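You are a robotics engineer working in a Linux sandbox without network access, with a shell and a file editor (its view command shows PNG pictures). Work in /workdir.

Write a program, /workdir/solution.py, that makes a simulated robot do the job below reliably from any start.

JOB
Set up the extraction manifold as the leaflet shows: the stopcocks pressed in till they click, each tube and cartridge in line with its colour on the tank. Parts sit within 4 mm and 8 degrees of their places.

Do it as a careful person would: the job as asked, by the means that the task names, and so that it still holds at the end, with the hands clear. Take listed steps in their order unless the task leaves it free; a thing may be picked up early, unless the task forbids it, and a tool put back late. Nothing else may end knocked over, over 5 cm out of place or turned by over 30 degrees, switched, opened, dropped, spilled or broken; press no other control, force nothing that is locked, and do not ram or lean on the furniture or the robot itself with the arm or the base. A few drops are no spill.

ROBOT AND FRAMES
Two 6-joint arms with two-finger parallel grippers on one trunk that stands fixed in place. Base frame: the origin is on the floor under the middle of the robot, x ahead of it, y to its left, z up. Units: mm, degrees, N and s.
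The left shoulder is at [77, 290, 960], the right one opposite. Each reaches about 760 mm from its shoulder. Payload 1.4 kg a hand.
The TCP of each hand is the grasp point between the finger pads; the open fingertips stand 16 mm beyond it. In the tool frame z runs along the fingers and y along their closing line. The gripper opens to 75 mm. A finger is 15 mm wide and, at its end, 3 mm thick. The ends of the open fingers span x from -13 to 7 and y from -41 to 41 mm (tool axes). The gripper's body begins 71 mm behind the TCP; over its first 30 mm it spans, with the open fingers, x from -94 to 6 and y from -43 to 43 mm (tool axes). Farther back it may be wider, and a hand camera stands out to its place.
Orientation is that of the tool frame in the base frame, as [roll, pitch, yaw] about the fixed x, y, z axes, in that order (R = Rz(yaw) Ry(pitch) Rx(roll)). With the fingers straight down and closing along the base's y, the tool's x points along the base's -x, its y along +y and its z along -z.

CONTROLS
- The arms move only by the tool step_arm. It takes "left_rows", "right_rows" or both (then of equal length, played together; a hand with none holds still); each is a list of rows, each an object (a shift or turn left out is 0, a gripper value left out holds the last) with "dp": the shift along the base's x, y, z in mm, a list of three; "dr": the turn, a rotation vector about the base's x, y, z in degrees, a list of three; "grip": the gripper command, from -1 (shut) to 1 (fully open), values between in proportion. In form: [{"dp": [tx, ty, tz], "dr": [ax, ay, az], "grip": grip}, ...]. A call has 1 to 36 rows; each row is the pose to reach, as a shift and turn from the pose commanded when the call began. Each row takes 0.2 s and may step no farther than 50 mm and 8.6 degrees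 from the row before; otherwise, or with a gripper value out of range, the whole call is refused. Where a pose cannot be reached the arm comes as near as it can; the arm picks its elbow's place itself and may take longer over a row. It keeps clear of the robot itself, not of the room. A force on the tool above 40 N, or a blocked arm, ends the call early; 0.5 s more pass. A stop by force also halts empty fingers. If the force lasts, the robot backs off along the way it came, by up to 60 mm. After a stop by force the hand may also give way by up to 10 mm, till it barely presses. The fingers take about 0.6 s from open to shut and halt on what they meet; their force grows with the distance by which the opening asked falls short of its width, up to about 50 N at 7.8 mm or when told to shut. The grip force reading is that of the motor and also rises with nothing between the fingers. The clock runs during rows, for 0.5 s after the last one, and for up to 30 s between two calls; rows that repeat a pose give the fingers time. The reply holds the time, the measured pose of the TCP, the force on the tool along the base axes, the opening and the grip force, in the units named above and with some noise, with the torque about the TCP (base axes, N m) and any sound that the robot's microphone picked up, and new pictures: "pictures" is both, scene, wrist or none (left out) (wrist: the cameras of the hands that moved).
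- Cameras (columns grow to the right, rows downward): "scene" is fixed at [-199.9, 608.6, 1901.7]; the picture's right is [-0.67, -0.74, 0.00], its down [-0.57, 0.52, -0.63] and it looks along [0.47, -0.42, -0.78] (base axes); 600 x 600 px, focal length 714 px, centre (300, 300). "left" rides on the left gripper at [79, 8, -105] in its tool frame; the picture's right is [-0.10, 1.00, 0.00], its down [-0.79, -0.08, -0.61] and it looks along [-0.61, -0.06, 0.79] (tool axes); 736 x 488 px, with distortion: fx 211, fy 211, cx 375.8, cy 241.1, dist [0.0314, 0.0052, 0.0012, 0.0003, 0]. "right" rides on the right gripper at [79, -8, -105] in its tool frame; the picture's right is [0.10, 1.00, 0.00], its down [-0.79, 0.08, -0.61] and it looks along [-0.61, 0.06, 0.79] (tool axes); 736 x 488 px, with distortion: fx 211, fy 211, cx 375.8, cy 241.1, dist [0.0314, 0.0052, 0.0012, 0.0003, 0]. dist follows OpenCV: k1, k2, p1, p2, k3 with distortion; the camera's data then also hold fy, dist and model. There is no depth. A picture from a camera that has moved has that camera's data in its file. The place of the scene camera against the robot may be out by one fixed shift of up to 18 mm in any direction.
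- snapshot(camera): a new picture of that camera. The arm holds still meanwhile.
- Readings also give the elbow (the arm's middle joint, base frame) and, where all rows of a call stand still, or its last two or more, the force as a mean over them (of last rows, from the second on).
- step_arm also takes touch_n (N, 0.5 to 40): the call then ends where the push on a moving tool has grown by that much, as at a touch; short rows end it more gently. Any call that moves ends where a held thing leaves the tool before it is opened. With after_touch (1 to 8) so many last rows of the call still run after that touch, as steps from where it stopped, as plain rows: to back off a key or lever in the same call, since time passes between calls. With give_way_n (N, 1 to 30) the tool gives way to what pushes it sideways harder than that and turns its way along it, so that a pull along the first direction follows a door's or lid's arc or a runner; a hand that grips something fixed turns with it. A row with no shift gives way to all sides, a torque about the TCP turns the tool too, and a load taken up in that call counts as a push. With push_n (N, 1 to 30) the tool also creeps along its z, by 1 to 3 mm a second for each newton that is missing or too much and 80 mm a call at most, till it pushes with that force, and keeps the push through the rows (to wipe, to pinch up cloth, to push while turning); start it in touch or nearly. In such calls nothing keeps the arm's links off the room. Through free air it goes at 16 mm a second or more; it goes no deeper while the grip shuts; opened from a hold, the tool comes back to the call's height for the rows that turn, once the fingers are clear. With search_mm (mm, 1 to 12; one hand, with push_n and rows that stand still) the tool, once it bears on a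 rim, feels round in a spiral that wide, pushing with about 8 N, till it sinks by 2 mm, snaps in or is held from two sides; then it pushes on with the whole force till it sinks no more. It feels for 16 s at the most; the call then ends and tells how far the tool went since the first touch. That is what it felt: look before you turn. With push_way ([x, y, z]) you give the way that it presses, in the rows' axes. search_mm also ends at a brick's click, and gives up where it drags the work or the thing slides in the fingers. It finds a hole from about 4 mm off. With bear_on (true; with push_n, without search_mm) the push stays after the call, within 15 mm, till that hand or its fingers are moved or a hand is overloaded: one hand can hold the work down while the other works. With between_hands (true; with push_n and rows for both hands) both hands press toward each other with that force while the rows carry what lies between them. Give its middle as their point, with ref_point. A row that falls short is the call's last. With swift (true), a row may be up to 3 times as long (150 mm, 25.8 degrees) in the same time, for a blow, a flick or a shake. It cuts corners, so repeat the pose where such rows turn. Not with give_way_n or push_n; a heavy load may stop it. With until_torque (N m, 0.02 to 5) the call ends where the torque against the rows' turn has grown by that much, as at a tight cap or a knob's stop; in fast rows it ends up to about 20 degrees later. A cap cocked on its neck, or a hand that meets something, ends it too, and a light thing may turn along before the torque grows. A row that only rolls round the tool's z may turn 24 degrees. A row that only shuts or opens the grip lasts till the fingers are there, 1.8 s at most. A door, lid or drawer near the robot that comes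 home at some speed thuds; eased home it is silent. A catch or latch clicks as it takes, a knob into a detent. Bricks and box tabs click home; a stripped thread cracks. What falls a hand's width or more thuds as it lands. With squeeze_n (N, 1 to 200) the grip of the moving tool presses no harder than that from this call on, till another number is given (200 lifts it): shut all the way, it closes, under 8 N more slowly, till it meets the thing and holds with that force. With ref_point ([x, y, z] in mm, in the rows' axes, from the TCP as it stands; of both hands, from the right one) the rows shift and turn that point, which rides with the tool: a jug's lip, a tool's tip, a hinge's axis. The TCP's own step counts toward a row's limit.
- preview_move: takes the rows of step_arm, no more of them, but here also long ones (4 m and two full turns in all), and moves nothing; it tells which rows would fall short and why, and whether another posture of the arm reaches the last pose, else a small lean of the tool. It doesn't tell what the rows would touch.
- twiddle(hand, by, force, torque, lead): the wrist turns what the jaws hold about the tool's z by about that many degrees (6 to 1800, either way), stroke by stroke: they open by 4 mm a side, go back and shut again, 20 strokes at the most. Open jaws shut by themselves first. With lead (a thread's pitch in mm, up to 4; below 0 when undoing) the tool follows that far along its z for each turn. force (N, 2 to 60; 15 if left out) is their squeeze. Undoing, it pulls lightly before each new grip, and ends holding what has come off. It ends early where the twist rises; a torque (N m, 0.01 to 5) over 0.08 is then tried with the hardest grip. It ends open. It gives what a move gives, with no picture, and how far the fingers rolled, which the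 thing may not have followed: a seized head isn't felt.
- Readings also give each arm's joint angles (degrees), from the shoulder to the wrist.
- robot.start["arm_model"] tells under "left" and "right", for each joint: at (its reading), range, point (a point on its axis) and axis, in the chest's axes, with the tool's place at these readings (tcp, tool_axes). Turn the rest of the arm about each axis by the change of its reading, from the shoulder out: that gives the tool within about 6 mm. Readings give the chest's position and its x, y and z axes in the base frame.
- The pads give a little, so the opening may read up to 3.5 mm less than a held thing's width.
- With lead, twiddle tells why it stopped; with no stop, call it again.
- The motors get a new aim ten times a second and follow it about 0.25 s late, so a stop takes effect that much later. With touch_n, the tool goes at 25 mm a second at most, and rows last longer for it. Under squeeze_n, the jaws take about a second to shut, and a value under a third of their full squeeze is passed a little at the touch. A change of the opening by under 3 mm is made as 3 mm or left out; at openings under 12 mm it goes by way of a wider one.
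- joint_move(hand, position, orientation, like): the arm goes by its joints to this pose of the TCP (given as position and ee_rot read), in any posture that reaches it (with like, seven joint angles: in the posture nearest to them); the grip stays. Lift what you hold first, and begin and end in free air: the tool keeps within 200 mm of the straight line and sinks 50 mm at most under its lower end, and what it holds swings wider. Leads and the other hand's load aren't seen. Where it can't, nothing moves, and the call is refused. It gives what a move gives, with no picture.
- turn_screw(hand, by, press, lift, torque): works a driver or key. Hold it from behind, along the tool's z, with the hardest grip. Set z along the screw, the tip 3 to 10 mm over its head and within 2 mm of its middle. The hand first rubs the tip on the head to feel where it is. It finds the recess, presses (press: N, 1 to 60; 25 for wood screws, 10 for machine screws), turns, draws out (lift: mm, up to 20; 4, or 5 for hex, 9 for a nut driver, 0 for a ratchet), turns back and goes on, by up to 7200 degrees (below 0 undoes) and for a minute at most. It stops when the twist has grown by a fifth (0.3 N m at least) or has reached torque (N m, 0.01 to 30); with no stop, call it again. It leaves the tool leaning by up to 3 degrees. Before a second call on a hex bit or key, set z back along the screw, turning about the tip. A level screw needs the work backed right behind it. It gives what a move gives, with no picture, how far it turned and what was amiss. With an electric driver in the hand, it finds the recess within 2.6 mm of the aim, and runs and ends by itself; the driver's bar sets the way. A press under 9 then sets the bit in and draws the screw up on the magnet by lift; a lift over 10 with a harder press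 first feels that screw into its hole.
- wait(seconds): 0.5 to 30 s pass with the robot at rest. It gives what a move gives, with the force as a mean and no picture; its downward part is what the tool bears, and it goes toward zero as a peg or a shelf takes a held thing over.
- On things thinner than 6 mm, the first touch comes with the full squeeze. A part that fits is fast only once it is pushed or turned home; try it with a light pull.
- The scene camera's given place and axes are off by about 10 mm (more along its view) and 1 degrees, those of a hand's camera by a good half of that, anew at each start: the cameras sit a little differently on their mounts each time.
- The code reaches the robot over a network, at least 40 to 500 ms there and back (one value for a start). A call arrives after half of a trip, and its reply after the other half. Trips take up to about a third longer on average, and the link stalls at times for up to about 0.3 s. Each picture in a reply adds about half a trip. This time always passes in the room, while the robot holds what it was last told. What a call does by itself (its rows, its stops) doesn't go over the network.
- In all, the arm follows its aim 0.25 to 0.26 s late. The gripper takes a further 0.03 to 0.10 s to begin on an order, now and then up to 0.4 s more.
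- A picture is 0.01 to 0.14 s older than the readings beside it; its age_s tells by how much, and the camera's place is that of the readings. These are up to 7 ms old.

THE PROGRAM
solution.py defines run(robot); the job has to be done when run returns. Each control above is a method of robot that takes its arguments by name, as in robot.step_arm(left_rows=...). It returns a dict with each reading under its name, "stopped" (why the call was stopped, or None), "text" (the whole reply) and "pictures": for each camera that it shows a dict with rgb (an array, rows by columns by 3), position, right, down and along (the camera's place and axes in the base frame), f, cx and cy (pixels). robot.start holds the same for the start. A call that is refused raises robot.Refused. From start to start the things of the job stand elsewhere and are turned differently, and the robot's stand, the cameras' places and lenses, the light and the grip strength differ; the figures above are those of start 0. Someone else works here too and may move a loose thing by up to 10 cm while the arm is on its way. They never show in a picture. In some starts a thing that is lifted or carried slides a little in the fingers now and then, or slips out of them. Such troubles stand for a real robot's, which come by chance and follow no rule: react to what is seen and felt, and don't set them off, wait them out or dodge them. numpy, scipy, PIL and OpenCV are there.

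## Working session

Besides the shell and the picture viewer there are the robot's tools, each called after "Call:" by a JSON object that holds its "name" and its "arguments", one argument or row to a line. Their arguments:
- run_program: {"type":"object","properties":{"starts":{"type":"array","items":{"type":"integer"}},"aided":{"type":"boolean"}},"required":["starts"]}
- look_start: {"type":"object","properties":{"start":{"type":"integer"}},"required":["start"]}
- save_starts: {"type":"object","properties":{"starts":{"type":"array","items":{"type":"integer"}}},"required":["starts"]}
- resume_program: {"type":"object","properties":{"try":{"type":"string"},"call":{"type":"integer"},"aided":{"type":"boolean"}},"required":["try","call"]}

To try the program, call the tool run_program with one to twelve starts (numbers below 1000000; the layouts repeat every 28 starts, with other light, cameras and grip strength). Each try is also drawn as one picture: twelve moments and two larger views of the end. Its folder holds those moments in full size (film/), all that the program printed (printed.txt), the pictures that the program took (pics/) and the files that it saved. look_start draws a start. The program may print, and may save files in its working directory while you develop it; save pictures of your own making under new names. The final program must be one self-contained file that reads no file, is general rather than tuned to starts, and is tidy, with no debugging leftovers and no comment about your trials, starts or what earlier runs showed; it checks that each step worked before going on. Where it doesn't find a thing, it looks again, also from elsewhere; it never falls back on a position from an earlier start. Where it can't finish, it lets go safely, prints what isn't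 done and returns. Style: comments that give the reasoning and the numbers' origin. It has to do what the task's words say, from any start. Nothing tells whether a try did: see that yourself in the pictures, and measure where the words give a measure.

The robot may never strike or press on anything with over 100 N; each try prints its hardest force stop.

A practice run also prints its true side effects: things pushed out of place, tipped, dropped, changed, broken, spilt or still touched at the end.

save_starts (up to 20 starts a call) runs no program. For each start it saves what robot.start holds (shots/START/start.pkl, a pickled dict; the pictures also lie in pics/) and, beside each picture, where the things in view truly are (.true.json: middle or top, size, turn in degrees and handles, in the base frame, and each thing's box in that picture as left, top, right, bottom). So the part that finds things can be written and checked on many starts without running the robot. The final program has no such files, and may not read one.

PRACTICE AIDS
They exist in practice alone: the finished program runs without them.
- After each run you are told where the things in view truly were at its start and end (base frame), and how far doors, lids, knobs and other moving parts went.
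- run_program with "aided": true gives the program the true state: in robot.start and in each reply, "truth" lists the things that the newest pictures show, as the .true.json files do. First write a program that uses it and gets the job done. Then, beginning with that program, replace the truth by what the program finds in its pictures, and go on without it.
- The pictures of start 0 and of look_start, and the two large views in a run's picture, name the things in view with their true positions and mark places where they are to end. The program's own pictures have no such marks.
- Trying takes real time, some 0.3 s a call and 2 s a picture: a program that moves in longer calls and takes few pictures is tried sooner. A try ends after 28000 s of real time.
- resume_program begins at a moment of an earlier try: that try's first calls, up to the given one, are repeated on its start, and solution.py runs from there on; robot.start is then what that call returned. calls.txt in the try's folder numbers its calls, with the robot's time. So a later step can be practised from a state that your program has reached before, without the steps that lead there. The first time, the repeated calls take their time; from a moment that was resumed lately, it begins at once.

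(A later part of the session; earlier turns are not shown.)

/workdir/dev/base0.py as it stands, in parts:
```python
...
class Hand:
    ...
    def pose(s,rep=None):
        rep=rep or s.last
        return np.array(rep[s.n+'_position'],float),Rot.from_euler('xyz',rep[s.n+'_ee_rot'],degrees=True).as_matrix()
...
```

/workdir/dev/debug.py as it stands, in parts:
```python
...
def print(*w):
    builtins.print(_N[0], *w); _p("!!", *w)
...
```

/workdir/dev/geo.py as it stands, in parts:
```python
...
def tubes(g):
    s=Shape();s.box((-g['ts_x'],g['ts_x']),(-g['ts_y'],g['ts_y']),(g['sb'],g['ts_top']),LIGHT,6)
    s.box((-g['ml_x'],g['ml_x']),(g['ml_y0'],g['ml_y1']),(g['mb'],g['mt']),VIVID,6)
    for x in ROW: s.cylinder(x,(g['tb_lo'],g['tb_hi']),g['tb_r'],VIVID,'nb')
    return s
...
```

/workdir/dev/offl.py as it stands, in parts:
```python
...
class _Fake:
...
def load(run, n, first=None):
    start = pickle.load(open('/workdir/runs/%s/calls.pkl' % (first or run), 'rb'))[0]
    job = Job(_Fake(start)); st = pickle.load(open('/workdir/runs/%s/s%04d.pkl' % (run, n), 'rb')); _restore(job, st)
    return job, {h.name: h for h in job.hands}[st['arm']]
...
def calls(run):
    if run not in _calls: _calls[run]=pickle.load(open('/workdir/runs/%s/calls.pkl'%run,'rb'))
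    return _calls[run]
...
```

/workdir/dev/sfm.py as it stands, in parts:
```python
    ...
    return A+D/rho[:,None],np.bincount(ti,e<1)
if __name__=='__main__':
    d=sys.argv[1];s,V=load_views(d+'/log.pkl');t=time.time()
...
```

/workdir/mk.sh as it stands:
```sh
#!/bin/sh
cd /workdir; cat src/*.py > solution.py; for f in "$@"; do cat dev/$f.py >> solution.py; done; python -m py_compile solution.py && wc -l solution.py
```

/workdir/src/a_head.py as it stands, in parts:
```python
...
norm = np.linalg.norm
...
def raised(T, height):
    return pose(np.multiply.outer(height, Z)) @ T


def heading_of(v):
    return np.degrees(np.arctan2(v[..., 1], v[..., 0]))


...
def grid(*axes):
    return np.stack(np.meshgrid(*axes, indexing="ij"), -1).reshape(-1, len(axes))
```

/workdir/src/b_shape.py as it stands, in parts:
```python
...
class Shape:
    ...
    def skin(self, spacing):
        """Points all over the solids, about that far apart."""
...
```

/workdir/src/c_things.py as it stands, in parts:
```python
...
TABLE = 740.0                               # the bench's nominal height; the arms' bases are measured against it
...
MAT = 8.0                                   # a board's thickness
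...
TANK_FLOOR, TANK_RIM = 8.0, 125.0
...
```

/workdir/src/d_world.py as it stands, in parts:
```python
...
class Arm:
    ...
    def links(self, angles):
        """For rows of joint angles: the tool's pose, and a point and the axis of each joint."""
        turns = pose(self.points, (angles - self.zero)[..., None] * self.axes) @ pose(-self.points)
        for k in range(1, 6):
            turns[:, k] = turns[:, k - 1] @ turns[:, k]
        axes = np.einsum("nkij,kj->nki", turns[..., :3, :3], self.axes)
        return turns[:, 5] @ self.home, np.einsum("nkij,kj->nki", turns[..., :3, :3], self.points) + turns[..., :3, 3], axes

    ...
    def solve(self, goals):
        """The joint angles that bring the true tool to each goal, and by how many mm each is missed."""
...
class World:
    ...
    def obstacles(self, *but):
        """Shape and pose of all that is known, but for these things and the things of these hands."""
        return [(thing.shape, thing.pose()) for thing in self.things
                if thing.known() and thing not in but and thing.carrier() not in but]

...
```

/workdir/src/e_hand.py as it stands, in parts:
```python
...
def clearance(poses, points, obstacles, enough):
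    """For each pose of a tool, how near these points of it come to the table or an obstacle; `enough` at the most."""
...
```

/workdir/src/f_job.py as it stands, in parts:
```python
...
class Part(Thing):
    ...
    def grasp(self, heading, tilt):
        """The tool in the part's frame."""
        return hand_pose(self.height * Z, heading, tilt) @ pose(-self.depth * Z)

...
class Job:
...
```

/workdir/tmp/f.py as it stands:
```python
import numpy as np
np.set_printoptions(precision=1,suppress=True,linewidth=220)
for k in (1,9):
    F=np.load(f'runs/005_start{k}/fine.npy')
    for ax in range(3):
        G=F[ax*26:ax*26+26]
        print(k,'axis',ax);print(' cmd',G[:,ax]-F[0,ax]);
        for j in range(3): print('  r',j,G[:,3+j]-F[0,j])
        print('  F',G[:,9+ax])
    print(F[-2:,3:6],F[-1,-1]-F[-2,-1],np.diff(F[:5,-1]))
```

```bash
cd /workdir/dev; export OMP_NUM_THREADS=1 OPENBLAS_NUM_THREADS=1; cat > t15.py <<'E'
from offl import *
for run in sys.argv[1:]:
    start,cs=calls(run)
    q=np.array([[rep[h+'_joint angles'][3] for h in('left','right')] for _,_,rep in cs])
    print(run,'min q3',q.min(0),q.argmin(0)+1,'n<25',(q<25).sum(0),[ (n,rep['stopped'][:60]) for n,(_,_,rep) in enumerate(cs,1) if rep['stopped']][:4])
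print(cs[100][2]['text'])
E
python t15.py $(cd ../runs; ls -d 0* | while read d; do [ -s $d/calls.pkl ] && echo $d; done) 2>&1 | cut -c1-330; ls -la ../runs/013_start25 ../runs/013_start26; grep -h "stopped" ../runs/*/log.txt | sed 's/.*EXTRA//' | cut -c1-260 | sort | uniq -c | sort -rn | head
```

```text
Traceback (most recent call last):
  File "/workdir/dev/t15.py", line 4, in <module>
    q=np.array([[rep[h+'_joint angles'][3] for h in('left','right')] for _,_,rep in cs])
                 ~~~^^^^^^^^^^^^^^^^^^^
KeyError: 'left_joint angles'
../runs/013_start25:
total 8
drwxr-xr-x  2 agent agent 4096 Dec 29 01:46 .
drwxr-xr-x 54 agent agent 4096 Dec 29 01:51 ..

../runs/013_start26:
total 16
drwxr-xr-x  2 agent agent 12288 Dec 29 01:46 .
drwxr-xr-x 54 agent agent  4096 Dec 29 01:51 ..
      1 369 * lowered -2.0 [ 0.6 -0.7  0.2 -0.3 -0.5 -0.1] [ 0.1 -0.2  1.8] stopped in row 2 (left hand): the force on the tool changed by as much as was asked; the commanded pose now lies on the row's line, as far along as the tool got
      1 369     step l 2 [ 0.5  0.6 -6.7] [ 0.  -0.2  0.1] {'touch_n': 8} -> [523.3, 25.6, 885.4] F [0.1, -0.2, 1.8] w 23.1 52.8 {'stopped': "stopped in row 2 (left hand): the force on the tool changed by as much as was asked; the commanded pose now lies on the row's 
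      1 338 * lowered -2.0 [-1.4 -0.9  6.8 -0.2 -0.4 -0.2] [-5.1  2.9 -2. ] stopped in row 2 (left hand): the force on the tool changed by as much as was asked; the commanded pose now lies on the row's line, as far along as the tool got
      1 338     step l 2 [-0.3 -0.5 -9.4] [0.1 0.4 0.1] {'touch_n': 8} -> [543.4, 39.1, 899.3] F [-5.1, 2.9, -2.0] w 23.2 50.7 {'stopped': "stopped in row 2 (left hand): the force on the tool changed by as much as was asked; the commanded pose now lies on the row's li
      1 332 * lowered -2.0 [ 0.7  0.2  1.8 -0.1 -0.3 -0. ] [-0.8  0.7 -0.4] stopped in row 2 (left hand): the force on the tool changed by as much as was asked; the commanded pose now lies on the row's line, as far along as the tool got
      1 332     step l 2 [ 0.2 -0.4 -5.8] [-0.  -0.2 -0. ] {'touch_n': 8} -> [502.5, 120.7, 843.9] F [-0.8, 0.7, -0.4] w 14.3 52.9 {'stopped': "stopped in row 2 (left hand): the force on the tool changed by as much as was asked; the commanded pose now lies on the row'
      1 308 * lowered -2.0 [ 1.   0.4  1.  -0.  -0.4 -0.3] [-0.6 -0.8  1.6] stopped in row 2 (left hand): the force on the tool changed by as much as was asked; the commanded pose now lies on the row's line, as far along as the tool got
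      1 308     step l 2 [-0.5  0.9 -5.6] [-0.2 -0.1  0.1] {'touch_n': 8} -> [543.8, 134.4, 849.7] F [-0.6, -0.8, 1.6] w 14.8 50.1 {'stopped': "stopped in row 2 (left hand): the force on the tool changed by as much as was asked; the commanded pose now lies on the row'
      1 290 * lowered -2.0 [-0.1  0.1  1.1 -0.2  0.1 -0.2] [-2.3  0.4 -1.1] stopped in row 2 (left hand): the force on the tool changed by as much as was asked; the commanded pose now lies on the row's line, as far along as the tool got
      1 290     step l 2 [-0.4 -0.2 -5.4] [ 0.1 -0.1  0. ] {'touch_n': 8} -> [510.8, 89.0, 842.8] F [-2.3, 0.4, -1.1] w 15.0 53.8 {'stopped': "stopped in row 2 (left hand): the force on the tool changed by as much as was asked; the commanded pose now lies on the row's
```

```bash
cd /workdir/dev; export OMP_NUM_THREADS=1 OPENBLAS_NUM_THREADS=1; python t15.py $(cd ../runs; ls -d 01* | while read d; do [ -s $d/calls.pkl ] && echo $d; done) 2>&1 | cut -c1-430; ls ../runs/*/ -d | tr '\n' ' '; find ../runs/013* -type f | head
```

```text
010_start1 min q3 [16.4 16.1] [150 778] n<25 [7 5] []
010_start4 min q3 [15.1 34.6] [136 391] n<25 [5 0] []
011_start0 min q3 [27.5 18.5] [114 554] n<25 [0 3] []
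011_start10 min q3 [18.7 33.9] [428 446] n<25 [2 0] []
011_start11 min q3 [17.1 18. ] [868 598] n<25 [2 2] []
011_start12 min q3 [65.3 14. ] [ 24 480] n<25 [  0 380] []
011_start13 min q3 [20.5 16. ] [239 235] n<25 [1 2] [(30, 'stopped in row 8 (right hand): the held thing left the tool;')]
011_start2 min q3 [30.9 27.6] [148 478] n<25 [0 0] []
011_start3 min q3 [17.2 31.3] [607 568] n<25 [2 0] []
011_start5 min q3 [25.8 14.7] [209 560] n<25 [0 5] []
011_start6 min q3 [17.1 13.7] [854 230] n<25 [ 3 51] []
011_start7 min q3 [27.9 15.8] [ 78 191] n<25 [0 2] []
011_start8 min q3 [73.9 14.3] [ 21 679] n<25 [  0 214] []
011_start9 min q3 [21.2 14.3] [ 83 393] n<25 [ 1 35] []
012_start12 min q3 [25.8 14.8] [132 635] n<25 [0 9] []
012_start14 min q3 [36.3 16.1] [234 452] n<25 [ 0 58] []
014_start20 min q3 [33.3 19.5] [ 84 485] n<25 [0 2] []
014_start25 min q3 [24.4 29.9] [148 543] n<25 [1 0] []
014_start26 min q3 [28.8 26.8] [171 518] n<25 [0 0] []
time_s: 191.1
left_position: [551.7, -34.6, 844.3]
left_ee_rot: [-176.1, 46.0, 128.3]
left_force: [2.0, -0.1, -0.4]
left_mean force: [2.11, -0.94, 0.34]
left_wrist_torque: [0.0, 0.04, -0.01]
left_width: 14.8
left_finger_force: 55.8
left_joint angles: [30.1, 51.1, 0.0, 71.2, 14.9, 70.9, -15.7]
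left_elbow: [255.1, 187.1, 1126.1]
right_position: [474.6, -182.6, 903.4]
right_ee_rot: [174.0, 52.4, 161.6]
right_force: [-0.5, 0.0, 0.0]
right_mean force: [-0.26, -0.6, -0.06]
right_wrist_torque: [-0.01, -0.01, 0.0]
right_width: 21.1
right_finger_force: 0.0
right_joint angles: [23.3, 10.4, 0.0, 124.6, -2.2, 116.5, 27.0]
right_elbow: [122.1, -273.0, 1220.2]
left joints allow a turn about the tool's z of: [100.0, -130.0]
chest position: [-0.2, 0.1, 960.1]
chest axes: [[1.0, 0.0, 0.0], [0.0, 1.0, 0.0], [0.0, 0.0, 1.0]]
../runs/003_start0/ ../runs/004_start0/ ../runs/004_start6/ ../runs/005_start1/ ../runs/005_start10/ ../runs/005_start11/ ../runs/005_start14/ ../runs/005_start18/ ../runs/005_start19/ ../runs/005_start21/ ../runs/005_start24/ ../runs/005_start25/ ../runs/005_start27/ ../runs/005_start4/ ../runs/005_start9/ ../runs/006_start1/ ../runs/006_start4/ ../runs/007_start1/ ../runs/008_start1/ ../runs/009_start1/ ../runs/009_start4/ ../runs/010_start1/ ../runs/010_start4/ ../runs/011_start0/ ../runs/011_start10/ ../runs/011_start11/ ../runs/011_start12/ ../runs/011_start13/ ../runs/011_start2/ ../runs/011_start3/ ../runs/011_start5/ ../runs/011_start6/ ../runs/011_start7/ ../runs/011_start8/ ../runs/011_start9/ ../runs/012_start12/ ../runs/012_start14/ ../runs/013_start15/ ../runs/013_start16/ ../runs/013_start17/ ../runs/013_start18/ ../runs/013_start19/ ../runs/013_start20/ ../runs/013_start21/ ../runs/013_start22/ ../runs/013_start23/ ../runs/013_start24/ ../runs/013_start25/ ../runs/013_start26/ ../runs/014_start20/ ../runs/014_start25/ ../runs/014_start26/ 
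```

```bash
cd /workdir; cat > dev/ex7.py <<'E'

def run(robot):
    rng = np.random.default_rng(1); at = np.zeros(6); out = []
    out_dir = np.array([0.76, 0.65, 0.3, 0, 0, 0])
    for i in range(500):
        bias = out_dir * 14 * (1 - np.cos(i / 40)) / 2 + np.r_[0, 0, 4, 0, 0, 0]
        step = 0.4 * (bias - at) + rng.normal(size=6) * (1.5, 1.5, 1.5, .4, .4, .2); at += step
        rep = robot.step_arm(right_rows=[{"dp": step[:3].tolist(), "dr": step[3:].tolist()}] * 3)
        out.append((i, at.round(1), rep["right_position"], rep["right_force"], rep["right_joint angles"], rep["time_s"], rep["stopped"], rep["text"] if rep["stopped"] else [l for l in rep["text"].split("\n") if ":" not in l[:22] or "row" in l]))
    open("out.txt", "w").write("\n".join(" ".join(map(str, o)) for o in out))
    print("stops", [o[0] for o in out if o[6]], "min q3", min(o[4][3] for o in out), "max F", max(norm(o[3]) for o in out))
E
./mk.sh ex7; sed -n 44,48p runs/014_start25/calls.txt | cut -c1-200
```

```text
1461 solution.py
44 83.8 s step_arm
45 84.9 s step_arm
46 86.5 s step_arm
47 87.2 s step_arm
48 88.3 s step_arm
```

Call:
{"name": "resume_program", "arguments": {
  "try": "014_start25",
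  "call": 45,
  "aided": true
}}

```text
start 25: the program ran to its end; ended at 671 s after 500 calls; force stops 9, the hardest at 40 N; side effects: spe rack is still touched; picture: runs/015_start25/film.png
truly, at the start (base frame, mm): manifold tank middle [516.0, 60.0, 802.0], turned -87.0 degrees; manifold rack middle [610.0, -264.0, 803.0], turned -97.0 degrees; manifold lid middle [463.0, 379.0, 780.0], turned -102.0 degrees; collection tube middle [574.0, 295.0, 798.0], turned -102.0 degrees; collection tube middle [598.0, 412.0, 798.0], turned -102.0 degrees; collection tube middle [606.0, 451.0, 798.0], turned -102.0 degrees; collection tube middle [582.0, 334.0, 798.0], turned -102.0 degrees; collection tube middle [565.0, 255.0, 798.0], turned -102.0 degrees; collection tube middle [590.0, 373.0, 798.0], turned -102.0 degrees; extraction cartridge middle [503.0, -231.0, 785.0], turned -97.0 degrees; extraction cartridge middle [489.0, -350.0, 785.0], turned -97.0 degrees; extraction cartridge middle [498.0, -271.0, 785.0], turned -97.0 degrees; extraction cartridge middle [512.0, -152.0, 785.0], turned -97.0 degrees; extraction cartridge middle [507.0, -191.0, 785.0], turned -97.0 degrees; extraction cartridge middle [494.0, -311.0, 785.0], turned -97.0 degrees; stopcock middle [443.0, -144.0, 768.0], turned -97.0 degrees
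truly, at the end (base frame, mm): manifold tank middle [516.0, 60.0, 802.0], turned -87.0 degrees; manifold rack middle [573.0, 94.0, 922.0], turned -82.0 degrees; manifold lid middle [463.0, 379.0, 780.0], turned -102.0 degrees; collection tube middle [574.0, 295.0, 798.0], turned -102.0 degrees; collection tube middle [598.0, 412.0, 798.0], turned -102.0 degrees; collection tube middle [606.0, 451.0, 798.0], turned -102.0 degrees; collection tube middle [582.0, 334.0, 798.0], turned -102.0 degrees; collection tube middle [565.0, 255.0, 798.0], turned -102.0 degrees; collection tube middle [590.0, 373.0, 798.0], turned -102.0 degrees; extraction cartridge middle [503.0, -231.0, 785.0], turned -97.0 degrees; extraction cartridge middle [489.0, -350.0, 785.0], turned -97.0 degrees; extraction cartridge middle [498.0, -271.0, 785.0], turned -97.0 degrees; extraction cartridge middle [512.0, -152.0, 785.0], turned -97.0 degrees; extraction cartridge middle [507.0, -191.0, 785.0], turned -97.0 degrees; extraction cartridge middle [494.0, -311.0, 785.0], turned -97.0 degrees; stopcock middle [443.0, -144.0, 768.0], turned -97.0 degrees
stops [40, 56, 58, 59, 72, 77, 81, 142, 382] min q3 22.3 max F 28.67856342287737
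```

```bash
cd /workdir; f=runs/015_start25/out.txt; grep -v "^[a-z]" $f | sed -n 36,62p | cut -c1-420; grep -n "stopped" $f | cut -c1-100 | head -30; grep -A22 "^40 " $f | cut -c1-500
```

```text
35 [ 2.3 -0.9  3.7  0.5 -0.3 -0.2] [526.8, 85.6, 1002.6] [-4.2, -4.8, -4.6] [41.4, 51.9, 0.0, 33.3, 50.3, 101.5, 19.0] 127.1 None ["right joints allow a turn about the tool's z of: [100.0, -100.0]"]
36 [ 1.5 -0.1  3.6  0.3 -0.3  0. ] [526.4, 85.9, 1002.0] [-3.8, -4.2, -2.8] [41.4, 52.0, 0.0, 33.2, 50.5, 101.5, 18.9] 128.2 None ["right joints allow a turn about the tool's z of: [100.0, -90.0]"]
37 [ 1.3  0.4  3.1 -0.  -0.7  0.1] [526.5, 87.2, 1002.2] [-4.6, -3.1, -3.9] [41.5, 52.8, 0.0, 31.6, 51.3, 101.5, 18.9] 129.4 None ["right joints allow a turn about the tool's z of: [100.0, -90.0]"]
38 [-0.1 -0.1  4.4  0.1 -0.6 -0.3] [524.2, 86.8, 999.5] [4.7, 4.1, -0.6] [41.7, 52.9, 0.0, 31.7, 51.8, 102.0, 19.0] 130.6 None ["right joints allow a turn about the tool's z of: [100.0, -90.0]"]
39 [ 1.5  1.1  2.5  0.4 -0.6 -0.4] [525.1, 86.6, 995.7] [4.1, 3.4, -0.1] [41.7, 53.1, 0.0, 32.2, 51.5, 101.9, 19.2] 131.7 None ["right joints allow a turn about the tool's z of: [100.0, -90.0]"]
40 [ 2.   1.2  3.8 -0.4  0.4 -0.4] [546.8, 95.4, 994.8] [-2.4, -1.9, -6.6] [41.6, 57.6, 0.0, 26.3, 48.9, 104.3, 18.1] 133.7 stopped in row 3 (right hand): the force on the tool passed its limit at 40 N (the readings are from after the stop); the commanded pose is now the measured one time_s: 133.7
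41 [-0.1  2.6  3.7 -0.1  0.1 -0.2] [543.8, 95.9, 999.7] [6.1, 4.8, 1.2] [41.8, 54.1, 0.0, 32.4, 45.4, 104.2, 18.1] 134.9 None ["right joints allow a turn about the tool's z of: [100.0, -90.0]"]
42 [ 1.4  1.3  5.3 -0.3 -0.3 -0.1] [546.2, 97.9, 1006.5] [-4.2, -3.1, -2.8] [41.8, 54.0, 0.0, 31.7, 44.8, 104.2, 18.1] 136.1 None ["right joints allow a turn about the tool's z of: [100.0, -90.0]"]
43 [ 2.6  1.4  3.9  0.1 -0.9 -0.3] [546.3, 97.3, 1000.5] [5.8, 5.4, 1.5] [41.8, 53.3, 0.0, 34.3, 43.2, 104.2, 18.0] 137.2 None ["right joints allow a turn about the tool's z of: [100.0, -90.0]"]
44 [ 2.8 -0.2  4.5  0.  -0.2 -0.4] [547.4, 96.3, 1005.2] [-4.1, -3.6, -2.8] [41.6, 53.2, 0.0, 33.8, 43.4, 104.0, 18.0] 138.4 None ["right joints allow a turn about the tool's z of: [100.0, -100.0]"]
45 [ 1.9  1.4  1.1  1.3 -0.4 -0.4] [547.1, 97.4, 997.8] [3.6, 3.8, 1.5] [41.5, 52.4, 0.0, 36.8, 41.2, 103.5, 18.5] 139.5 None ["right joints allow a turn about the tool's z of: [100.0, -90.0]"]
46 [ 3.7  1.9  0.1  1.   0.1 -0.3] [548.9, 98.0, 1001.5] [-4.5, -3.5, -3.6] [41.4, 53.4, 0.0, 34.2, 42.6, 103.2, 18.5] 140.7 None ["right joints allow a turn about the tool's z of: [100.0, -90.0]"]
47 [ 3.1  3.   0.8  0.8  0.1 -0.3] [549.4, 98.6, 1002.2] [-4.5, -3.8, -3.5] [41.4, 54.3, 0.0, 32.2, 43.8, 103.2, 18.5] 141.9 None ["right joints allow a turn about the tool's z of: [100.0, -90.0]"]
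48 [ 1.1  2.6  1.3  0.9  0.1 -0. ] [546.2, 97.8, 998.4] [5.5, 4.1, 2.1] [41.5, 53.8, 0.0, 33.6, 43.8, 103.3, 18.7] 143.0 None ["right joints allow a turn about the tool's z of: [100.0, -90.0]"]
49 [ 2.3  3.2  1.8  0.8  0.8 -0.1] [547.4, 98.3, 999.9] [4.3, 4.0, 0.0] [41.5, 54.9, 0.0, 31.2, 45.1, 103.2, 18.7] 144.3 None ["right joints allow a turn about the tool's z of: [100.0, -100.0]"]
50 [ 1.9  2.9  2.5  0.2  0.5 -0.1] [545.4, 98.2, 999.4] [5.0, 3.7, 1.4] [41.6, 55.6, 0.0, 29.6, 46.6, 103.3, 18.6] 145.4 None ["right joints allow a turn about the tool's z of: [100.0, -100.0]"]
51 [4.8 3.  4.2 0.5 0.2 0.2] [549.7, 100.3, 1005.6] [-3.2, -2.7, -2.9] [41.5, 56.3, 0.0, 27.5, 46.5, 103.2, 18.6] 146.6 None ["right joints allow a turn about the tool's z of: [100.0, -100.0]"]
52 [ 3.5  1.9  4.2  0.3 -0.4  0.1] [547.1, 97.5, 999.1] [5.9, 4.6, 0.2] [41.5, 55.0, 0.0, 31.0, 45.4, 103.4, 18.3] 147.8 None ["right joints allow a turn about the tool's z of: [100.0, -100.0]"]
53 [ 1.2  4.6  4.6 -0.1 -0.6 -0. ] [545.0, 100.0, 1002.8] [-0.1, 0.6, -0.8] [41.9, 54.3, 0.0, 31.8, 44.7, 103.9, 18.1] 148.9 None ["right joints allow a turn about the tool's z of: [100.0, -90.0]"]
54 [ 2.1  2.6  3.6 -0.1 -0.6  0.2] [546.1, 98.2, 998.8] [5.2, 3.7, 0.5] [41.8, 54.1, 0.0, 32.9, 44.1, 103.9, 18.1] 150.1 None ["right joints allow a turn about the tool's z of: [100.0, -90.0]"]
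55 [ 4.7  3.1  5.2 -0.6 -0.1  0.1] [559.3, 107.6, 1028.4] [-21.3, -18.9, 3.4] [41.6, 57.9, 0.0, 22.3, 45.6, 104.1, 18.2] 151.3 None ["right joints allow a turn about the tool's z of: [100.0, 0.0]"]
56 [ 5.3  5.8  2.  -0.3 -0.5  0.2] [564.6, 108.0, 1003.1] [-13.2, -11.7, -11.4] [41.7, 58.1, 0.0, 27.2, 41.7, 105.5, 18.3] 152.2 stopped in row 1 (right hand): the force on the tool passed its limit at 40 N (the readings are from after the stop); the commanded pose is now the measured one time_s: 152.2
57 [ 3.   4.3  3.8  0.1 -0.3 -0. ] [561.1, 105.0, 1006.0] [6.1, 5.2, 0.1] [41.6, 56.6, 0.0, 29.0, 41.8, 105.3, 18.5] 153.4 None ["right joints allow a turn about the tool's z of: [100.0, -100.0]"]
58 [ 2.9  5.5  4.6 -0.6  0.2  0.1] [570.9, 112.8, 1022.0] [4.7, 2.7, 0.4] [41.8, 57.9, 0.0, 25.6, 39.8, 106.1, 18.6] 155.0 stopped in row 3 (right hand): the force on the tool passed its limit at 40 N (the readings are from after the stop); the commanded pose is now the measured one time_s: 155.0
59 [ 4.9  4.4  6.4 -0.8  0.3 -0.1] [566.8, 108.3, 989.0] [-3.1, -2.3, -6.4] [41.7, 59.5, 0.0, 27.1, 41.5, 106.1, 19.0] 156.3 stopped in row 3 (right hand): the force on the tool passed its limit at 40 N (the readings are from after the stop); the commanded pose is now the measured one time_s: 156.3
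60 [ 6.   5.9  5.1 -0.5  0.2  0.2] [566.9, 108.7, 992.4] [-3.5, -2.8, -2.7] [41.6, 58.2, 0.0, 29.3, 39.8, 105.7, 19.0] 157.4 None ["right joints allow a turn about the tool's z of: [100.0, -80.0]"]
61 [ 6.7  3.4  6.1 -0.   1.  -0.2] [567.3, 106.3, 994.2] [-4.6, -4.0, -2.4] [41.3, 58.7, 0.0, 27.7, 41.4, 105.1, 19.2] 158.6 None ["right joints allow a turn about the tool's z of: [100.0, -10.0]"]
41:40 [ 2.   1.2  3.8 -0.4  0.4 -0.4] [546.8, 95.4, 994.8] [-2.4, -1.9, -6.6] [41.6, 57.6, 0.0, 26.3
64:stopped in row 3 (right hand): the force on the tool passed its limit at 40 N (the readings are f
80:56 [ 5.3  5.8  2.  -0.3 -0.5  0.2] [564.6, 108.0, 1003.1] [-13.2, -11.7, -11.4] [41.7, 58.1, 0.0,
101:stopped in row 1 (right hand): the force on the tool passed its limit at 40 N (the readings are 
103:58 [ 2.9  5.5  4.6 -0.6  0.2  0.1] [570.9, 112.8, 1022.0] [4.7, 2.7, 0.4] [41.8, 57.9, 0.0, 25.6
126:stopped in row 3 (right hand): the force on the tool passed its limit at 40 N (the readings are 
127:59 [ 4.9  4.4  6.4 -0.8  0.3 -0.1] [566.8, 108.3, 989.0] [-3.1, -2.3, -6.4] [41.7, 59.5, 0.0, 27
150:stopped in row 3 (right hand): the force on the tool passed its limit at 40 N (the readings are 
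163:72 [ 9.6  5.6  5.9 -0.1  0.7 -0.1] [575.6, 111.6, 989.4] [-0.7, -1.3, -4.4] [41.4, 60.3, 0.0, 26
186:stopped in row 3 (right hand): the force on the tool passed its limit at 40 N (the readings are 
191:77 [10.4  8.4  5.9  0.3  0.5  0.1] [575.0, 113.0, 984.8] [5.0, 5.5, -1.6] [41.5, 60.3, 0.0, 27.9
214:stopped in row 3 (right hand): the force on the tool passed its limit at 40 N (the readings are 
218:81 [ 9.3  9.5  7.8 -0.2  0.3 -0.1] [576.3, 115.0, 991.3] [4.7, 5.0, 0.3] [41.7, 60.4, 0.0, 26.9,
239:stopped in row 2 (right hand): the force on the tool passed its limit at 40 N (the readings are 
300:142 [12.   9.5  7.5 -0.5 -0.   0.5] [581.7, 117.5, 990.2] [-0.1, -0.1, -2.9] [41.6, 60.9, 0.0, 2
323:stopped in row 3 (right hand): the force on the tool passed its limit at 40 N (the readings are 
563:382 [ 8.7 13.4  9.8  0.2  1.1  0.3] [582.2, 122.5, 992.5] [-6.0, -4.9, -1.1] [41.8, 61.4, 0.0, 2
586:stopped in row 3 (right hand): the force on the tool passed its limit at 40 N (the readings are 
40 [ 2.   1.2  3.8 -0.4  0.4 -0.4] [546.8, 95.4, 994.8] [-2.4, -1.9, -6.6] [41.6, 57.6, 0.0, 26.3, 48.9, 104.3, 18.1] 133.7 stopped in row 3 (right hand): the force on the tool passed its limit at 40 N (the readings are from after the stop); the commanded pose is now the measured one time_s: 133.7
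left_position: [393.0, 147.3, 976.5]
left_ee_rot: [-176.1, 49.3, 157.1]
left_force: [-0.5, 0.3, -0.2]
left_mean force: [0.32, -0.06, 0.14]
left_wrist_torque: [-0.02, 0.01, -0.05]
left_width: 75.0
left_finger_force: 0.0
left_joint angles: [22.8, -11.8, 0.0, 127.4, 15.1, 86.1, 0.0]
left_elbow: [28.9, 313.1, 1218.0]
right_position: [546.8, 95.4, 994.8]
right_ee_rot: [174.0, 48.5, -165.4]
right_force: [-2.4, -1.9, -6.6]
right_mean force: [-14.25, -13.02, 0.3]
right_wrist_torque: [-0.03, 0.01, -0.03]
right_width: 13.1
right_finger_force: 50.6
right_joint angles: [41.6, 57.6, 0.0, 26.3, 48.9, 104.3, 18.1]
right_elbow: [240.9, -139.1, 1102.1]
right joints allow a turn about the tool's z of: [100.0, -100.0]
chest position: [0.2, 0.1, 959.9]
chest axes: [[1.0, 0.0, -0.0001], [0.0, 1.0, 0.0], [0.0001, 0.0, 1.0]]
stops so far: 1, the hardest at 40 N
```

```bash
cd /workdir; ls shots | tr '\n' ' '; ls shots/3 shots/3/pics; python - <<'E'
import json,glob
d=json.load(open(glob.glob('/workdir/shots/3/pics/*scene.true.json')[0]))
print(type(d), json.dumps(d)[:1500])
E
cat dev/t1.py | head -50
```

```text
0 1 10 11 12 13 14 15 16 17 18 19 2 20 21 22 23 24 25 26 27 3 4 5 6 7 8 9 shots/3:
pics
start.pkl

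shots/3/pics:
000_left.json
000_left.png
000_left.true.json
000_right.json
000_right.png
000_right.true.json
000_scene.json
000_scene.png
000_scene.true.json
<class 'dict'> {"time_s": 0.0, "things": [{"name": "manifold tank", "centre": [535.0, 50.0, 802.0], "size": [260.0, 110.0, 125.0], "yaw": -96.0, "tilt": 0, "foot_top_z": [740.0, 865.0], "box": [254, 218, 391, 292]}, {"name": "manifold rack", "centre": [550.0, -246.0, 803.0], "size": [219.0, 65.0, 110.0], "yaw": -91.0, "tilt": 0, "foot_top_z": [748.0, 858.0], "box": [410, 205, 530, 260]}, {"name": "manifold lid", "centre": [409.0, 365.0, 780.0], "size": [268.0, 92.0, 64.0], "yaw": -89.0, "tilt": 0, "foot_top_z": [748.0, 812.0], "box": [101, 322, 251, 401]}, {"name": "collection tube", "centre": [535.0, 307.0, 798.0], "size": [16.0, 16.0, 100.0], "yaw": -89.0, "tilt": 0, "foot_top_z": [748.0, 848.0], "box": [185, 277, 200, 295]}, {"name": "collection tube", "centre": [533.0, 427.0, 798.0], "size": [16.0, 16.0, 100.0], "yaw": -89.0, "tilt": 0, "foot_top_z": [748.0, 848.0], "box": [120, 291, 138, 308]}, {"name": "collection tube", "centre": [533.0, 467.0, 798.0], "size": [16.0, 16.0, 100.0], "yaw": -89.0, "tilt": 0, "foot_top_z": [748.0, 848.0], "box": [98, 296, 118, 313]}, {"name": "collection tube", "centre": [535.0, 347.0, 798.0], "size": [16.0, 16.0, 100.0], "yaw": -89.0, "tilt": 0, "foot_top_z": [748.0, 848.0], "box": [163, 282, 180, 299]}, {"name": "collection tube", "centre": [536.0, 267.0, 798.0], "size": [16.0, 16.0, 100.0], "yaw": -89.0, "tilt": 0, "foot_top_z": [748.0, 848.0], "box": [207, 273, 221, 290]}, {"name": "collection tube", "centre": [534.0, 387.0, 798.0], "size": [16.0, 16
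from offl import *
for run,n in (('006_start1',75),('006_start4',82)):
    job,_=load(run,n)
    for h in job.hands: h.travel=lambda T,*a:print('   watch',T[:3,3],ht(T))
    def go(part,base,local):
        t=time.time(); seat=base.pose()@local; r=job.plan(part,seat)
        ob = job.world.obstacles(part, *job.hands); sk = r[0].skin(part.girth + 6); s2=seat @ pose(degrees=r[2] * Z)
        print(part.name,r[0].name,ht(r[1]),r[2:],clearance(np.array([part.pose() @ r[1], raised(s2 @ r[1], r[3])]), sk, ob, 8),'%.1fs'%(time.time()-t),end='')
        job.watch(r[0].other,part,r[1],s2); part.put(base,local,[1]*6); return r
    for p in range(5,-1,-1): go(job.tubes[p],job.rack,pose((PORTS[p],0,RACK_FLOOR)))
    go(job.lid,job.tank,pose(LID_SEAT*Z))
    for p in range(6):
        go(job.stopcocks[5-p],job.lid,pose((PORTS[p],0,PORT_TOP-COCK_TIP)))
        if p<3: go(job.stopcocks[5-p],job.lid,pose((PORTS[p],0,PORT_TOP-COCK_TIP)))
    for p in range(6): go(job.cartridges[p],job.stopcocks[5-p],pose((0,0,24)))
```

```bash
cd /workdir/dev; export OMP_NUM_THREADS=1 OPENBLAS_NUM_THREADS=1; cat > lay.py <<'E'
from offl import *
from offl import _Fake
def truth(n):
    seen={}
    for cam in ('scene','left','right'):
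        for t in json.load(open('/workdir/shots/%d/pics/000_%s.true.json'%(n,cam)))['things']: seen[(t['name'],tuple(t['centre']))]=t
    return list(seen.values())
def layout(n,shift=(0,0,0)):
    start=pickle.load(open('/workdir/shots/%d/start.pkl'%n,'rb')); job=Job(_Fake(start)); T=truth(n)
    by=lambda name:[t for t in T if name in t['name']]
    def put(th,xy,z,yaw,off=(0,0)):
        th.put(None,pose(shift)@pose((xy[0],xy[1],z),yaw*Z)@pose((*off,0)),[.1]*6); th.found=True
    t=by('tank')[0]; put(job.tank,t['centre'],TABLE,t['yaw'],(-11,12.5))
    t=by('rack')[0]; put(job.rack,t['centre'],TABLE+MAT,t['yaw'])
    t=by('lid')[0]; put(job.lid,t['centre'],TABLE+MAT,t['yaw'])
    cols={}
    for name,board,parts in (('tube',job.tube_board,job.tubes),('cartridge',job.cartridge_board,job.cartridges)):
        ts=by(name)
        if len(ts)!=6: print('only',len(ts),name,n)
        c=np.array([t['centre'] for t in ts]); put(board,(c.max(0)+c.min(0))/2,TABLE,ts[0]['yaw'])
        cols[name]=[int(np.argmin([norm(p.pose()[:2,3]-np.array(t['centre'][:2])) for p in parts])) for t in ts]
    return job,cols
if __name__=='__main__':
    for n in range(28):
        job,cols=layout(n); print(n,*[(t.pose()[:2,3].round().astype(int).tolist(),int(round(heading_of(t.pose()[:3,0])))) for t in (job.tank,job.rack,job.lid,job.tube_board,job.cartridge_board)],cols)
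E
python lay.py
```

```text
0 ([544, 51], -81) ([570, -256], -84) ([428, 374], -95) ([552, 364], -95) ([460, -268], -84) {'tube': [4, 1, 0, 3, 5, 2], 'cartridge': [2, 5, 3, 0, 1, 4]}
1 ([541, 40], -89) ([554, -263], -88) ([416, 339], -83) ([540, 354], -83) ([444, -266], -88) {'tube': [4, 1, 0, 3, 5, 2], 'cartridge': [2, 5, 3, 0, 1, 4]}
2 ([562, 78], -92) ([551, -272], -94) ([433, 365], -91) ([558, 363], -91) ([442, -264], -94) {'tube': [4, 1, 0, 3, 5, 2], 'cartridge': [2, 5, 3, 0, 1, 4]}
3 ([549, 60], -96) ([550, -246], -91) ([409, 365], -89) ([534, 367], -89) ([440, -245], -91) {'tube': [4, 1, 0, 3, 5, 2], 'cartridge': [2, 5, 3, 0, 1, 4]}
4 ([516, 19], -81) ([615, -305], -82) ([467, 332], -96) ([592, 318], -96) ([506, -320], -82) {'tube': [4, 1, 0, 3, 5, 2], 'cartridge': [2, 5, 3, 0, 1, 4]}
5 ([523, 42], -77) ([566, -269], -95) ([421, 387], -99) ([545, 368], -99) ([456, -259], -95) {'tube': [4, 1, 0, 3, 5, 2], 'cartridge': [2, 5, 3, 0, 1, 4]}
6 ([570, 60], -94) ([574, -281], -91) ([414, 354], -88) ([539, 357], -88) ([464, -279], -91) {'tube': [4, 1, 0, 3, 5, 2], 'cartridge': [2, 5, 3, 0, 1, 4]}
7 ([552, 61], -84) ([562, -284], -91) ([404, 364], -90) ([530, 364], -90) ([452, -282], -91) {'tube': [4, 1, 0, 3, 5, 2], 'cartridge': [2, 5, 3, 0, 1, 4]}
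8 ([546, 65], -84) ([554, -281], -100) ([402, 383], -101) ([525, 359], -101) ([446, -262], -100) {'tube': [4, 1, 0, 3, 5, 2], 'cartridge': [2, 5, 3, 0, 1, 4]}
9 ([550, 54], -109) ([539, -271], -88) ([425, 361], -88) ([550, 366], -88) ([430, -275], -88) {'tube': [4, 1, 0, 3, 5, 2], 'cartridge': [2, 5, 3, 0, 1, 4]}
10 ([540, 55], -86) ([618, -268], -84) ([464, 364], -94) ([588, 355], -94) ([508, -280], -84) {'tube': [4, 1, 0, 3, 5, 2], 'cartridge': [2, 5, 3, 0, 1, 4]}
11 ([528, 68], -97) ([568, -244], -84) ([403, 368], -92) ([528, 363], -92) ([459, -254], -84) {'tube': [4, 1, 0, 3, 5, 2], 'cartridge': [2, 5, 3, 0, 1, 4]}
12 ([560, 75], -90) ([542, -272], -93) ([410, 370], -90) ([534, 371], -90) ([432, -266], -93) {'tube': [4, 1, 0, 3, 5, 2], 'cartridge': [2, 5, 3, 0, 1, 4]}
13 ([521, 58], -81) ([558, -259], -78) ([419, 366], -91) ([544, 364], -91) ([450, -282], -78) {'tube': [4, 1, 0, 3, 5, 2], 'cartridge': [2, 5, 3, 0, 1, 4]}
14 ([537, 62], -108) ([595, -240], -86) ([471, 378], -95) ([595, 368], -95) ([485, -248], -86) {'tube': [4, 1, 0, 3, 5, 2], 'cartridge': [2, 5, 3, 0, 1, 4]}
15 ([564, 39], -92) ([566, -255], -82) ([403, 375], -96) ([527, 362], -96) ([457, -270], -82) {'tube': [4, 1, 0, 3, 5, 2], 'cartridge': [2, 5, 3, 0, 1, 4]}
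16 ([549, 64], -71) ([558, -268], -84) ([416, 358], -86) ([541, 366], -86) ([449, -280], -84) {'tube': [4, 1, 0, 3, 5, 2], 'cartridge': [2, 5, 3, 0, 1, 4]}
17 ([551, 69], -96) ([595, -287], -97) ([457, 368], -90) ([582, 367], -90) ([486, -274], -97) {'tube': [4, 1, 0, 3, 5, 2], 'cartridge': [2, 5, 3, 0, 1, 4]}
18 ([564, 41], -93) ([551, -266], -91) ([404, 375], -93) ([529, 369], -93) ([442, -264], -91) {'tube': [4, 1, 0, 3, 5, 2], 'cartridge': [2, 5, 3, 0, 1, 4]}
19 ([519, 49], -93) ([557, -271], -88) ([417, 356], -85) ([542, 368], -85) ([447, -274], -88) {'tube': [4, 1, 0, 3, 5, 2], 'cartridge': [2, 5, 3, 0, 1, 4]}
20 ([567, 54], -114) ([548, -282], -97) ([416, 359], -86) ([540, 368], -86) ([440, -269], -97) {'tube': [4, 1, 0, 3, 5, 2], 'cartridge': [2, 5, 3, 0, 1, 4]}
21 ([517, 19], -78) ([604, -312], -90) ([461, 317], -90) ([586, 317], -90) ([494, -312], -90) {'tube': [4, 1, 0, 3, 5, 2], 'cartridge': [2, 5, 3, 0, 1, 4]}
22 ([528, 68], -90) ([622, -242], -89) ([461, 376], -94) ([586, 367], -94) ([512, -245], -89) {'tube': [4, 1, 0, 3, 5, 2], 'cartridge': [2, 5, 3, 0, 1, 4]}
23 ([528, 50], -77) ([598, -273], -89) ([463, 375], -97) ([587, 360], -97) ([488, -276], -89) {'tube': [4, 1, 0, 3, 5, 2], 'cartridge': [2, 5, 3, 0, 1, 4]}
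24 ([517, 62], -97) ([604, -266], -89) ([456, 355], -88) ([580, 359], -88) ([494, -267], -89) {'tube': [4, 1, 0, 3, 5, 2], 'cartridge': [2, 5, 3, 0, 1, 4]}
25 ([528, 72], -87) ([610, -264], -97) ([463, 379], -102) ([586, 353], -102) ([500, -251], -97) {'tube': [4, 1, 0, 3, 5, 2], 'cartridge': [2, 5, 3, 0, 1, 4]}
26 ([543, 51], -87) ([596, -283], -94) ([453, 359], -88) ([578, 364], -88) ([486, -275], -94) {'tube': [4, 1, 0, 3, 5, 2], 'cartridge': [2, 5, 3, 0, 1, 4]}
27 ([558, 65], -85) ([540, -253], -92) ([403, 377], -99) ([526, 358], -99) ([430, -250], -92) {'tube': [4, 1, 0, 3, 5, 2], 'cartridge': [2, 5, 3, 0, 1, 4]}
```

```bash
cd /workdir/dev; export OMP_NUM_THREADS=1 OPENBLAS_NUM_THREADS=1; cat > t16.py <<'E'
from lay import *
def slack(h,poses):
    a,miss=h.solve(poses); P=h.links(a)[1]
    return np.where(miss<1,norm(P[:,2]-P[:,1],axis=1)+norm(P[:,3]-P[:,2],axis=1)-norm(P[:,3]-P[:,1],axis=1),-miss)
H,TI=np.arange(-20,201,10.),np.arange(20,81,5.)
def val(job,h,part,T,lift,falls=(0,)):
    g=part.grasp(*grid(TI,H).T[::-1]); poses=T@g
    s=np.minimum(slack(h,poses),slack(h,raised(poses,lift))); ok=s>0
    ob=job.world.obstacles(part,*job.hands); room=np.full(len(s),-9.)
    if ok.any(): room[ok]=np.max([clearance(raised(poses[ok],f),h.skin(part.girth+6),ob,7) for f in falls],0)
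    return np.where(room>RM,s,np.minimum(s,0)).reshape(len(TI),-1)
def best(job,h,part,seat):
    top=max(seat.pose()[2,3]+seat.entry+15,TABLE+TANK_RIM+15)
    a=val(job,h,part,part.pose(),top-part.pose()[2,3])[:,:,None]; b=val(job,h,part,seat.pose(),seat.entry+15,seat.falls)[:,None,:]
    t=np.minimum(a,b)
    if part.keyed: t=np.where(H[:,None]!=H,-999,t)
    i,p,s=np.unravel_index(t.argmax(),t.shape); return '%4.0f(%3d,%2d)'%(t.max(),H[s],TI[i])
RM=2.5
for n in map(int,sys.argv[1:]):
    job,cols=layout(n); out=[]; L,R=job.hands
    def done(part,seat): part.put(seat.base,seat.local,[.1]*6)
    S=[s for _,s in job.steps]
    out.append('rack '+best(job,R,job.rack,S[0])); done(job.rack,S[0])
    order=[cols['tube'][k] for k in (4,5,2,3,0,1)]
    for k,i in enumerate(order):
        if k in(0,1,5): out.append('t%d '%(5-k)+best(job,L,job.tubes[i],S[1+k]))
        done(job.tubes[i],S[1+k])
    out.append('lid '+best(job,L,job.lid,S[7])); done(job.lid,S[7])
    out.append('s0L '+best(job,L,job.stopcocks[0],S[8])); out.append('s1L '+best(job,L,job.stopcocks[1],S[9]))
    for k in range(6):
        if k<2: out.append('s%d '%k+best(job,R,job.stopcocks[5-k],S[8+k]))
        done(job.stopcocks[5-k],S[8+k])
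    for k,i in enumerate(cols['cartridge']):
        if k<1: out.append('c0L '+best(job,L,job.cartridges[i],S[14+k]))
        if k<3: out.append('c%d '%k+best(job,R,job.cartridges[i],S[14+k]))
        done(job.cartridges[i],S[14+k])
    print('%2d'%n,*out,flush=True)
E
(python t16.py $(seq 0 13) > ../tmp/a.txt &  python t16.py $(seq 14 27) > ../tmp/b.txt; wait); cat ../tmp/a.txt ../tmp/b.txt
```

```text
 0 rack   30( 90,50) t5   42(  0,60) t4  114( 30,60) t0   51(  0,40) lid  170( 50,65) s0L  131( 30,60) s1L   97( 30,60) s0   64(120,60) s1   80(120,60) c0L   22(-10,70) c0   78(120,70) c1   94(120,70) c2  109(120,70)
 1 rack   26( 90,50) t5   29(  0,60) t4  109( 80,60) t0   26( 10,30) lid  167( 60,65) s0L  141( 30,60) s1L  108( 30,60) s0   63(130,60) s1   81(130,60) c0L   36( 10,70) c0   77(130,70) c1   95(130,70) c2  112(130,70)
 2 rack    0(130,45) t5   13(  0,60) t4  123( 80,60) t0    3( 10,30) lid  165( 70,65) s0L  140( 50,60) s1L  113( 30,60) s0   20(140,60) s1   41(130,60) c0L   47( 20,70) c0   35(140,70) c1   56(130,70) c2   75(130,70)
 3 rack   17(170,55) t5   13(  0,60) t4  130( 80,60) t0    0( 30,20) lid  170( 70,65) s0L  154( 50,60) s1L  121( 50,60) s0   38(140,60) s1   58(140,60) c0L   60( 20,70) c0   53(140,70) c1   73(140,70) c2   93(130,70)
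 4 rack   67( 90,50) t5   56(  0,60) t4  123( 30,60) t0   56(  0,40) lid  178( 50,65) s0L   64( 30,60) s1L   29( 30,60) s0  104(120,60) s1  120(120,60) c0L    0(-10,80) c0  118(120,70) c1  133(120,70) c2  147(120,70)
 5 rack   54( 90,50) t5   63(  0,60) t4  128( 30,60) t0   84(  0,40) lid  182( 50,65) s0L  139( 40,60) s1L  107( 30,60) s0   90(120,60) s1  105(120,60) c0L   45(-10,70) c0  104(120,70) c1  118(120,70) c2  131(120,70)
 6 rack    0(120,45) t5    0( 50,35) t4  110( 80,60) t0    0( 70,20) lid  151( 70,65) s0L  120( 40,60) s1L   88( 30,60) s0   23(140,60) s1   44(130,60) c0L   21( 20,70) c0   38(140,70) c1   58(130,70) c2   78(130,70)
 7 rack   13( 90,50) t5   33(  0,60) t4  110( 30,60) t0   33(  0,40) lid  167( 60,65) s0L  124( 40,60) s1L   93( 30,60) s0   48(130,60) s1   64(130,60) c0L   24(  0,70) c0   62(130,70) c1   78(130,70) c2   95(120,70)
 8 rack   15( 90,50) t5   40(  0,60) t4  117( 30,60) t0   39( 10,30) lid  174( 60,65) s0L  141( 50,60) s1L  114( 50,60) s0   49(130,60) s1   66(130,60) c0L   53( 10,70) c0   64(130,70) c1   80(130,70) c2   97(120,70)
 9 rack   14(160,45) t5    4( 20,40) t4  146( 80,60) t0    2(160,45) lid  166( 80,65) s0L  115( 60,60) s1L   95( 50,60) s0   27(150,60) s1   52(150,60) c0L   35( 30,70) c0   43(150,70) c1   67(150,70) c2   90(150,70)
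10 rack   22( 90,50) t5   40(  0,60) t4  118( 30,60) t0   37(  0,40) lid  175( 60,65) s0L   95( 30,60) s1L   62( 30,60) s0   58(130,60) s1   76(130,60) c0L    0(  0,70) c0   73(130,70) c1   90(130,70) c2  106(130,70)
11 rack    6(140,40) t5   32(  0,60) t4  153( 80,60) t0   18( 10,30) lid  190( 70,65) s0L  138( 40,60) s1L  108( 30,60) s0   45(140,60) s1   67(140,60) c0L   34( 20,70) c0   60(140,70) c1   82(140,70) c2  102(140,70)
12 rack    0(120,45) t5   18(  0,60) t4  119( 80,60) t0    9( 10,30) lid  165( 70,65) s0L  147( 40,60) s1L  116( 30,60) s0   26(130,60) s1   45(130,60) c0L   49( 20,70) c0   41(130,70) c1   60(130,70) c2   78(130,70)
13 rack   39( 90,50) t5   65(  0,60) t4  137( 30,60) t0   73(  0,40) lid  192( 50,65) s0L  123( 20,60) s1L   87( 20,60) s0   75(130,60) s1   91(120,60) c0L   29(-10,70) c0   89(130,70) c1  105(120,70) c2  121(120,70)
14 rack    2(140,40) t5   19( 20,40) t4  140( 80,60) t0   15(160,45) lid  180( 80,65) s0L  123( 50,60) s1L   91( 50,60) s0   33(150,60) s1   58(150,60) c0L   30( 30,70) c0   48(150,70) c1   72(150,70) c2   96(150,70)
15 rack    8( 90,50) t5    2(  0,60) t4   99( 80,60) t0    0( 50,20) lid  147( 60,65) s0L  125( 40,60) s1L   95( 30,60) s0   44(130,60) s1   63(130,60) c0L   27( 10,70) c0   59(130,70) c1   78(130,70) c2   95(130,70)
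16 rack   28( 90,50) t5   54(  0,60) t4  116( 30,60) t0   82(  0,40) lid  171( 50,65) s0L  127( 30,60) s1L   92( 30,60) s0   65(120,60) s1   77(110,60) c0L   21(-20,70) c0   79(120,70) c1   91(110,70) c2  102(110,70)
17 rack    0(110,45) t5   13( 20,40) t4  134( 80,60) t0    0( 20,30) lid  172( 70,65) s0L  110( 50,60) s1L   82( 50,60) s0   30(140,60) s1   51(140,60) c0L   21( 20,70) c0   45(140,70) c1   66(140,70) c2   86(140,70)
18 rack    4( 90,50) t5    1(  0,60) t4  102( 80,60) t0    0( 60,20) lid  148( 70,65) s0L  138( 50,60) s1L  108( 30,60) s0   41(130,60) s1   61(130,60) c0L   43( 20,70) c0   56(130,70) c1   75(130,70) c2   94(130,70)
19 rack   26( 90,50) t5   45(  0,60) t4  139( 80,60) t0   36( 10,30) lid  189( 60,65) s0L  133( 30,60) s1L  101( 30,60) s0   68(140,60) s1   88(130,60) c0L   29( 10,70) c0   82(140,70) c1  102(130,70) c2  122(130,70)
20 rack   27(170,55) t5    0( 50,30) t4  139( 80,60) t0    0( 70,30) lid  152( 90,65) s0L  115( 70,60) s1L   99( 60,60) s0   12(150,60) s1   37(150,60) c0L   47( 50,70) c0   27(150,70) c1   52(150,70) c2   77(150,70)
21 rack   69( 90,50) t5   58(  0,60) t4  122( 30,60) t0   66(  0,40) lid  177( 50,65) s0L   78( 40,60) s1L   47( 30,60) s0  107(120,60) s1  122(120,60) c0L    0(-10,75) c0  121(120,70) c1  135(120,70) c2  147(120,70)
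22 rack   14( 90,50) t5   46(  0,60) t4  138( 80,60) t0   32(  0,40) lid  190( 60,65) s0L  118( 40,60) s1L   87( 30,60) s0   52(130,60) s1   72(130,60) c0L   22( 10,70) c0   66(130,70) c1   86(130,70) c2  105(130,70)
23 rack   45( 90,50) t5   61(  0,60) t4  128( 30,60) t0   52(  0,40) lid  179( 60,65) s0L  109( 40,60) s1L   77( 30,60) s0   81(120,60) s1   96(120,60) c0L   10(-10,70) c0   95(120,70) c1  109(120,70) c2  122(120,70)
24 rack   17(130,40) t5   42(  0,60) t4  156( 80,60) t0   23( 10,30) lid  197( 70,65) s0L  112( 40,60) s1L   81( 30,60) s0   57(140,60) s1   79(140,60) c0L   14( 10,70) c0   72(140,70) c1   93(140,70) c2  114(140,70)
25 rack   17( 90,50) t5   53(  0,60) t4  134( 80,60) t0   44(  0,40) lid  192( 60,65) s0L  117( 50,60) s1L   91( 50,60) s0   54(130,60) s1   73(130,60) c0L   30(  0,70) c0   69(130,70) c1   87(130,70) c2  105(130,70)
26 rack   21( 90,50) t5   34(  0,60) t4  113( 30,60) t0   30(  0,40) lid  171( 60,65) s0L  110( 40,60) s1L   79( 30,60) s0   58(130,60) s1   75(130,60) c0L   17(  0,70) c0   72(130,70) c1   90(130,70) c2  106(130,70)
27 rack    6( 90,50) t5   27(  0,60) t4  106( 30,60) t0   25( 10,30) lid  164( 60,65) s0L  161( 40,60) s1L  130( 30,60) s0   40(130,60) s1   57(130,60) c0L   62( 10,70) c0   55(130,70) c1   71(130,70) c2   87(120,70)
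```

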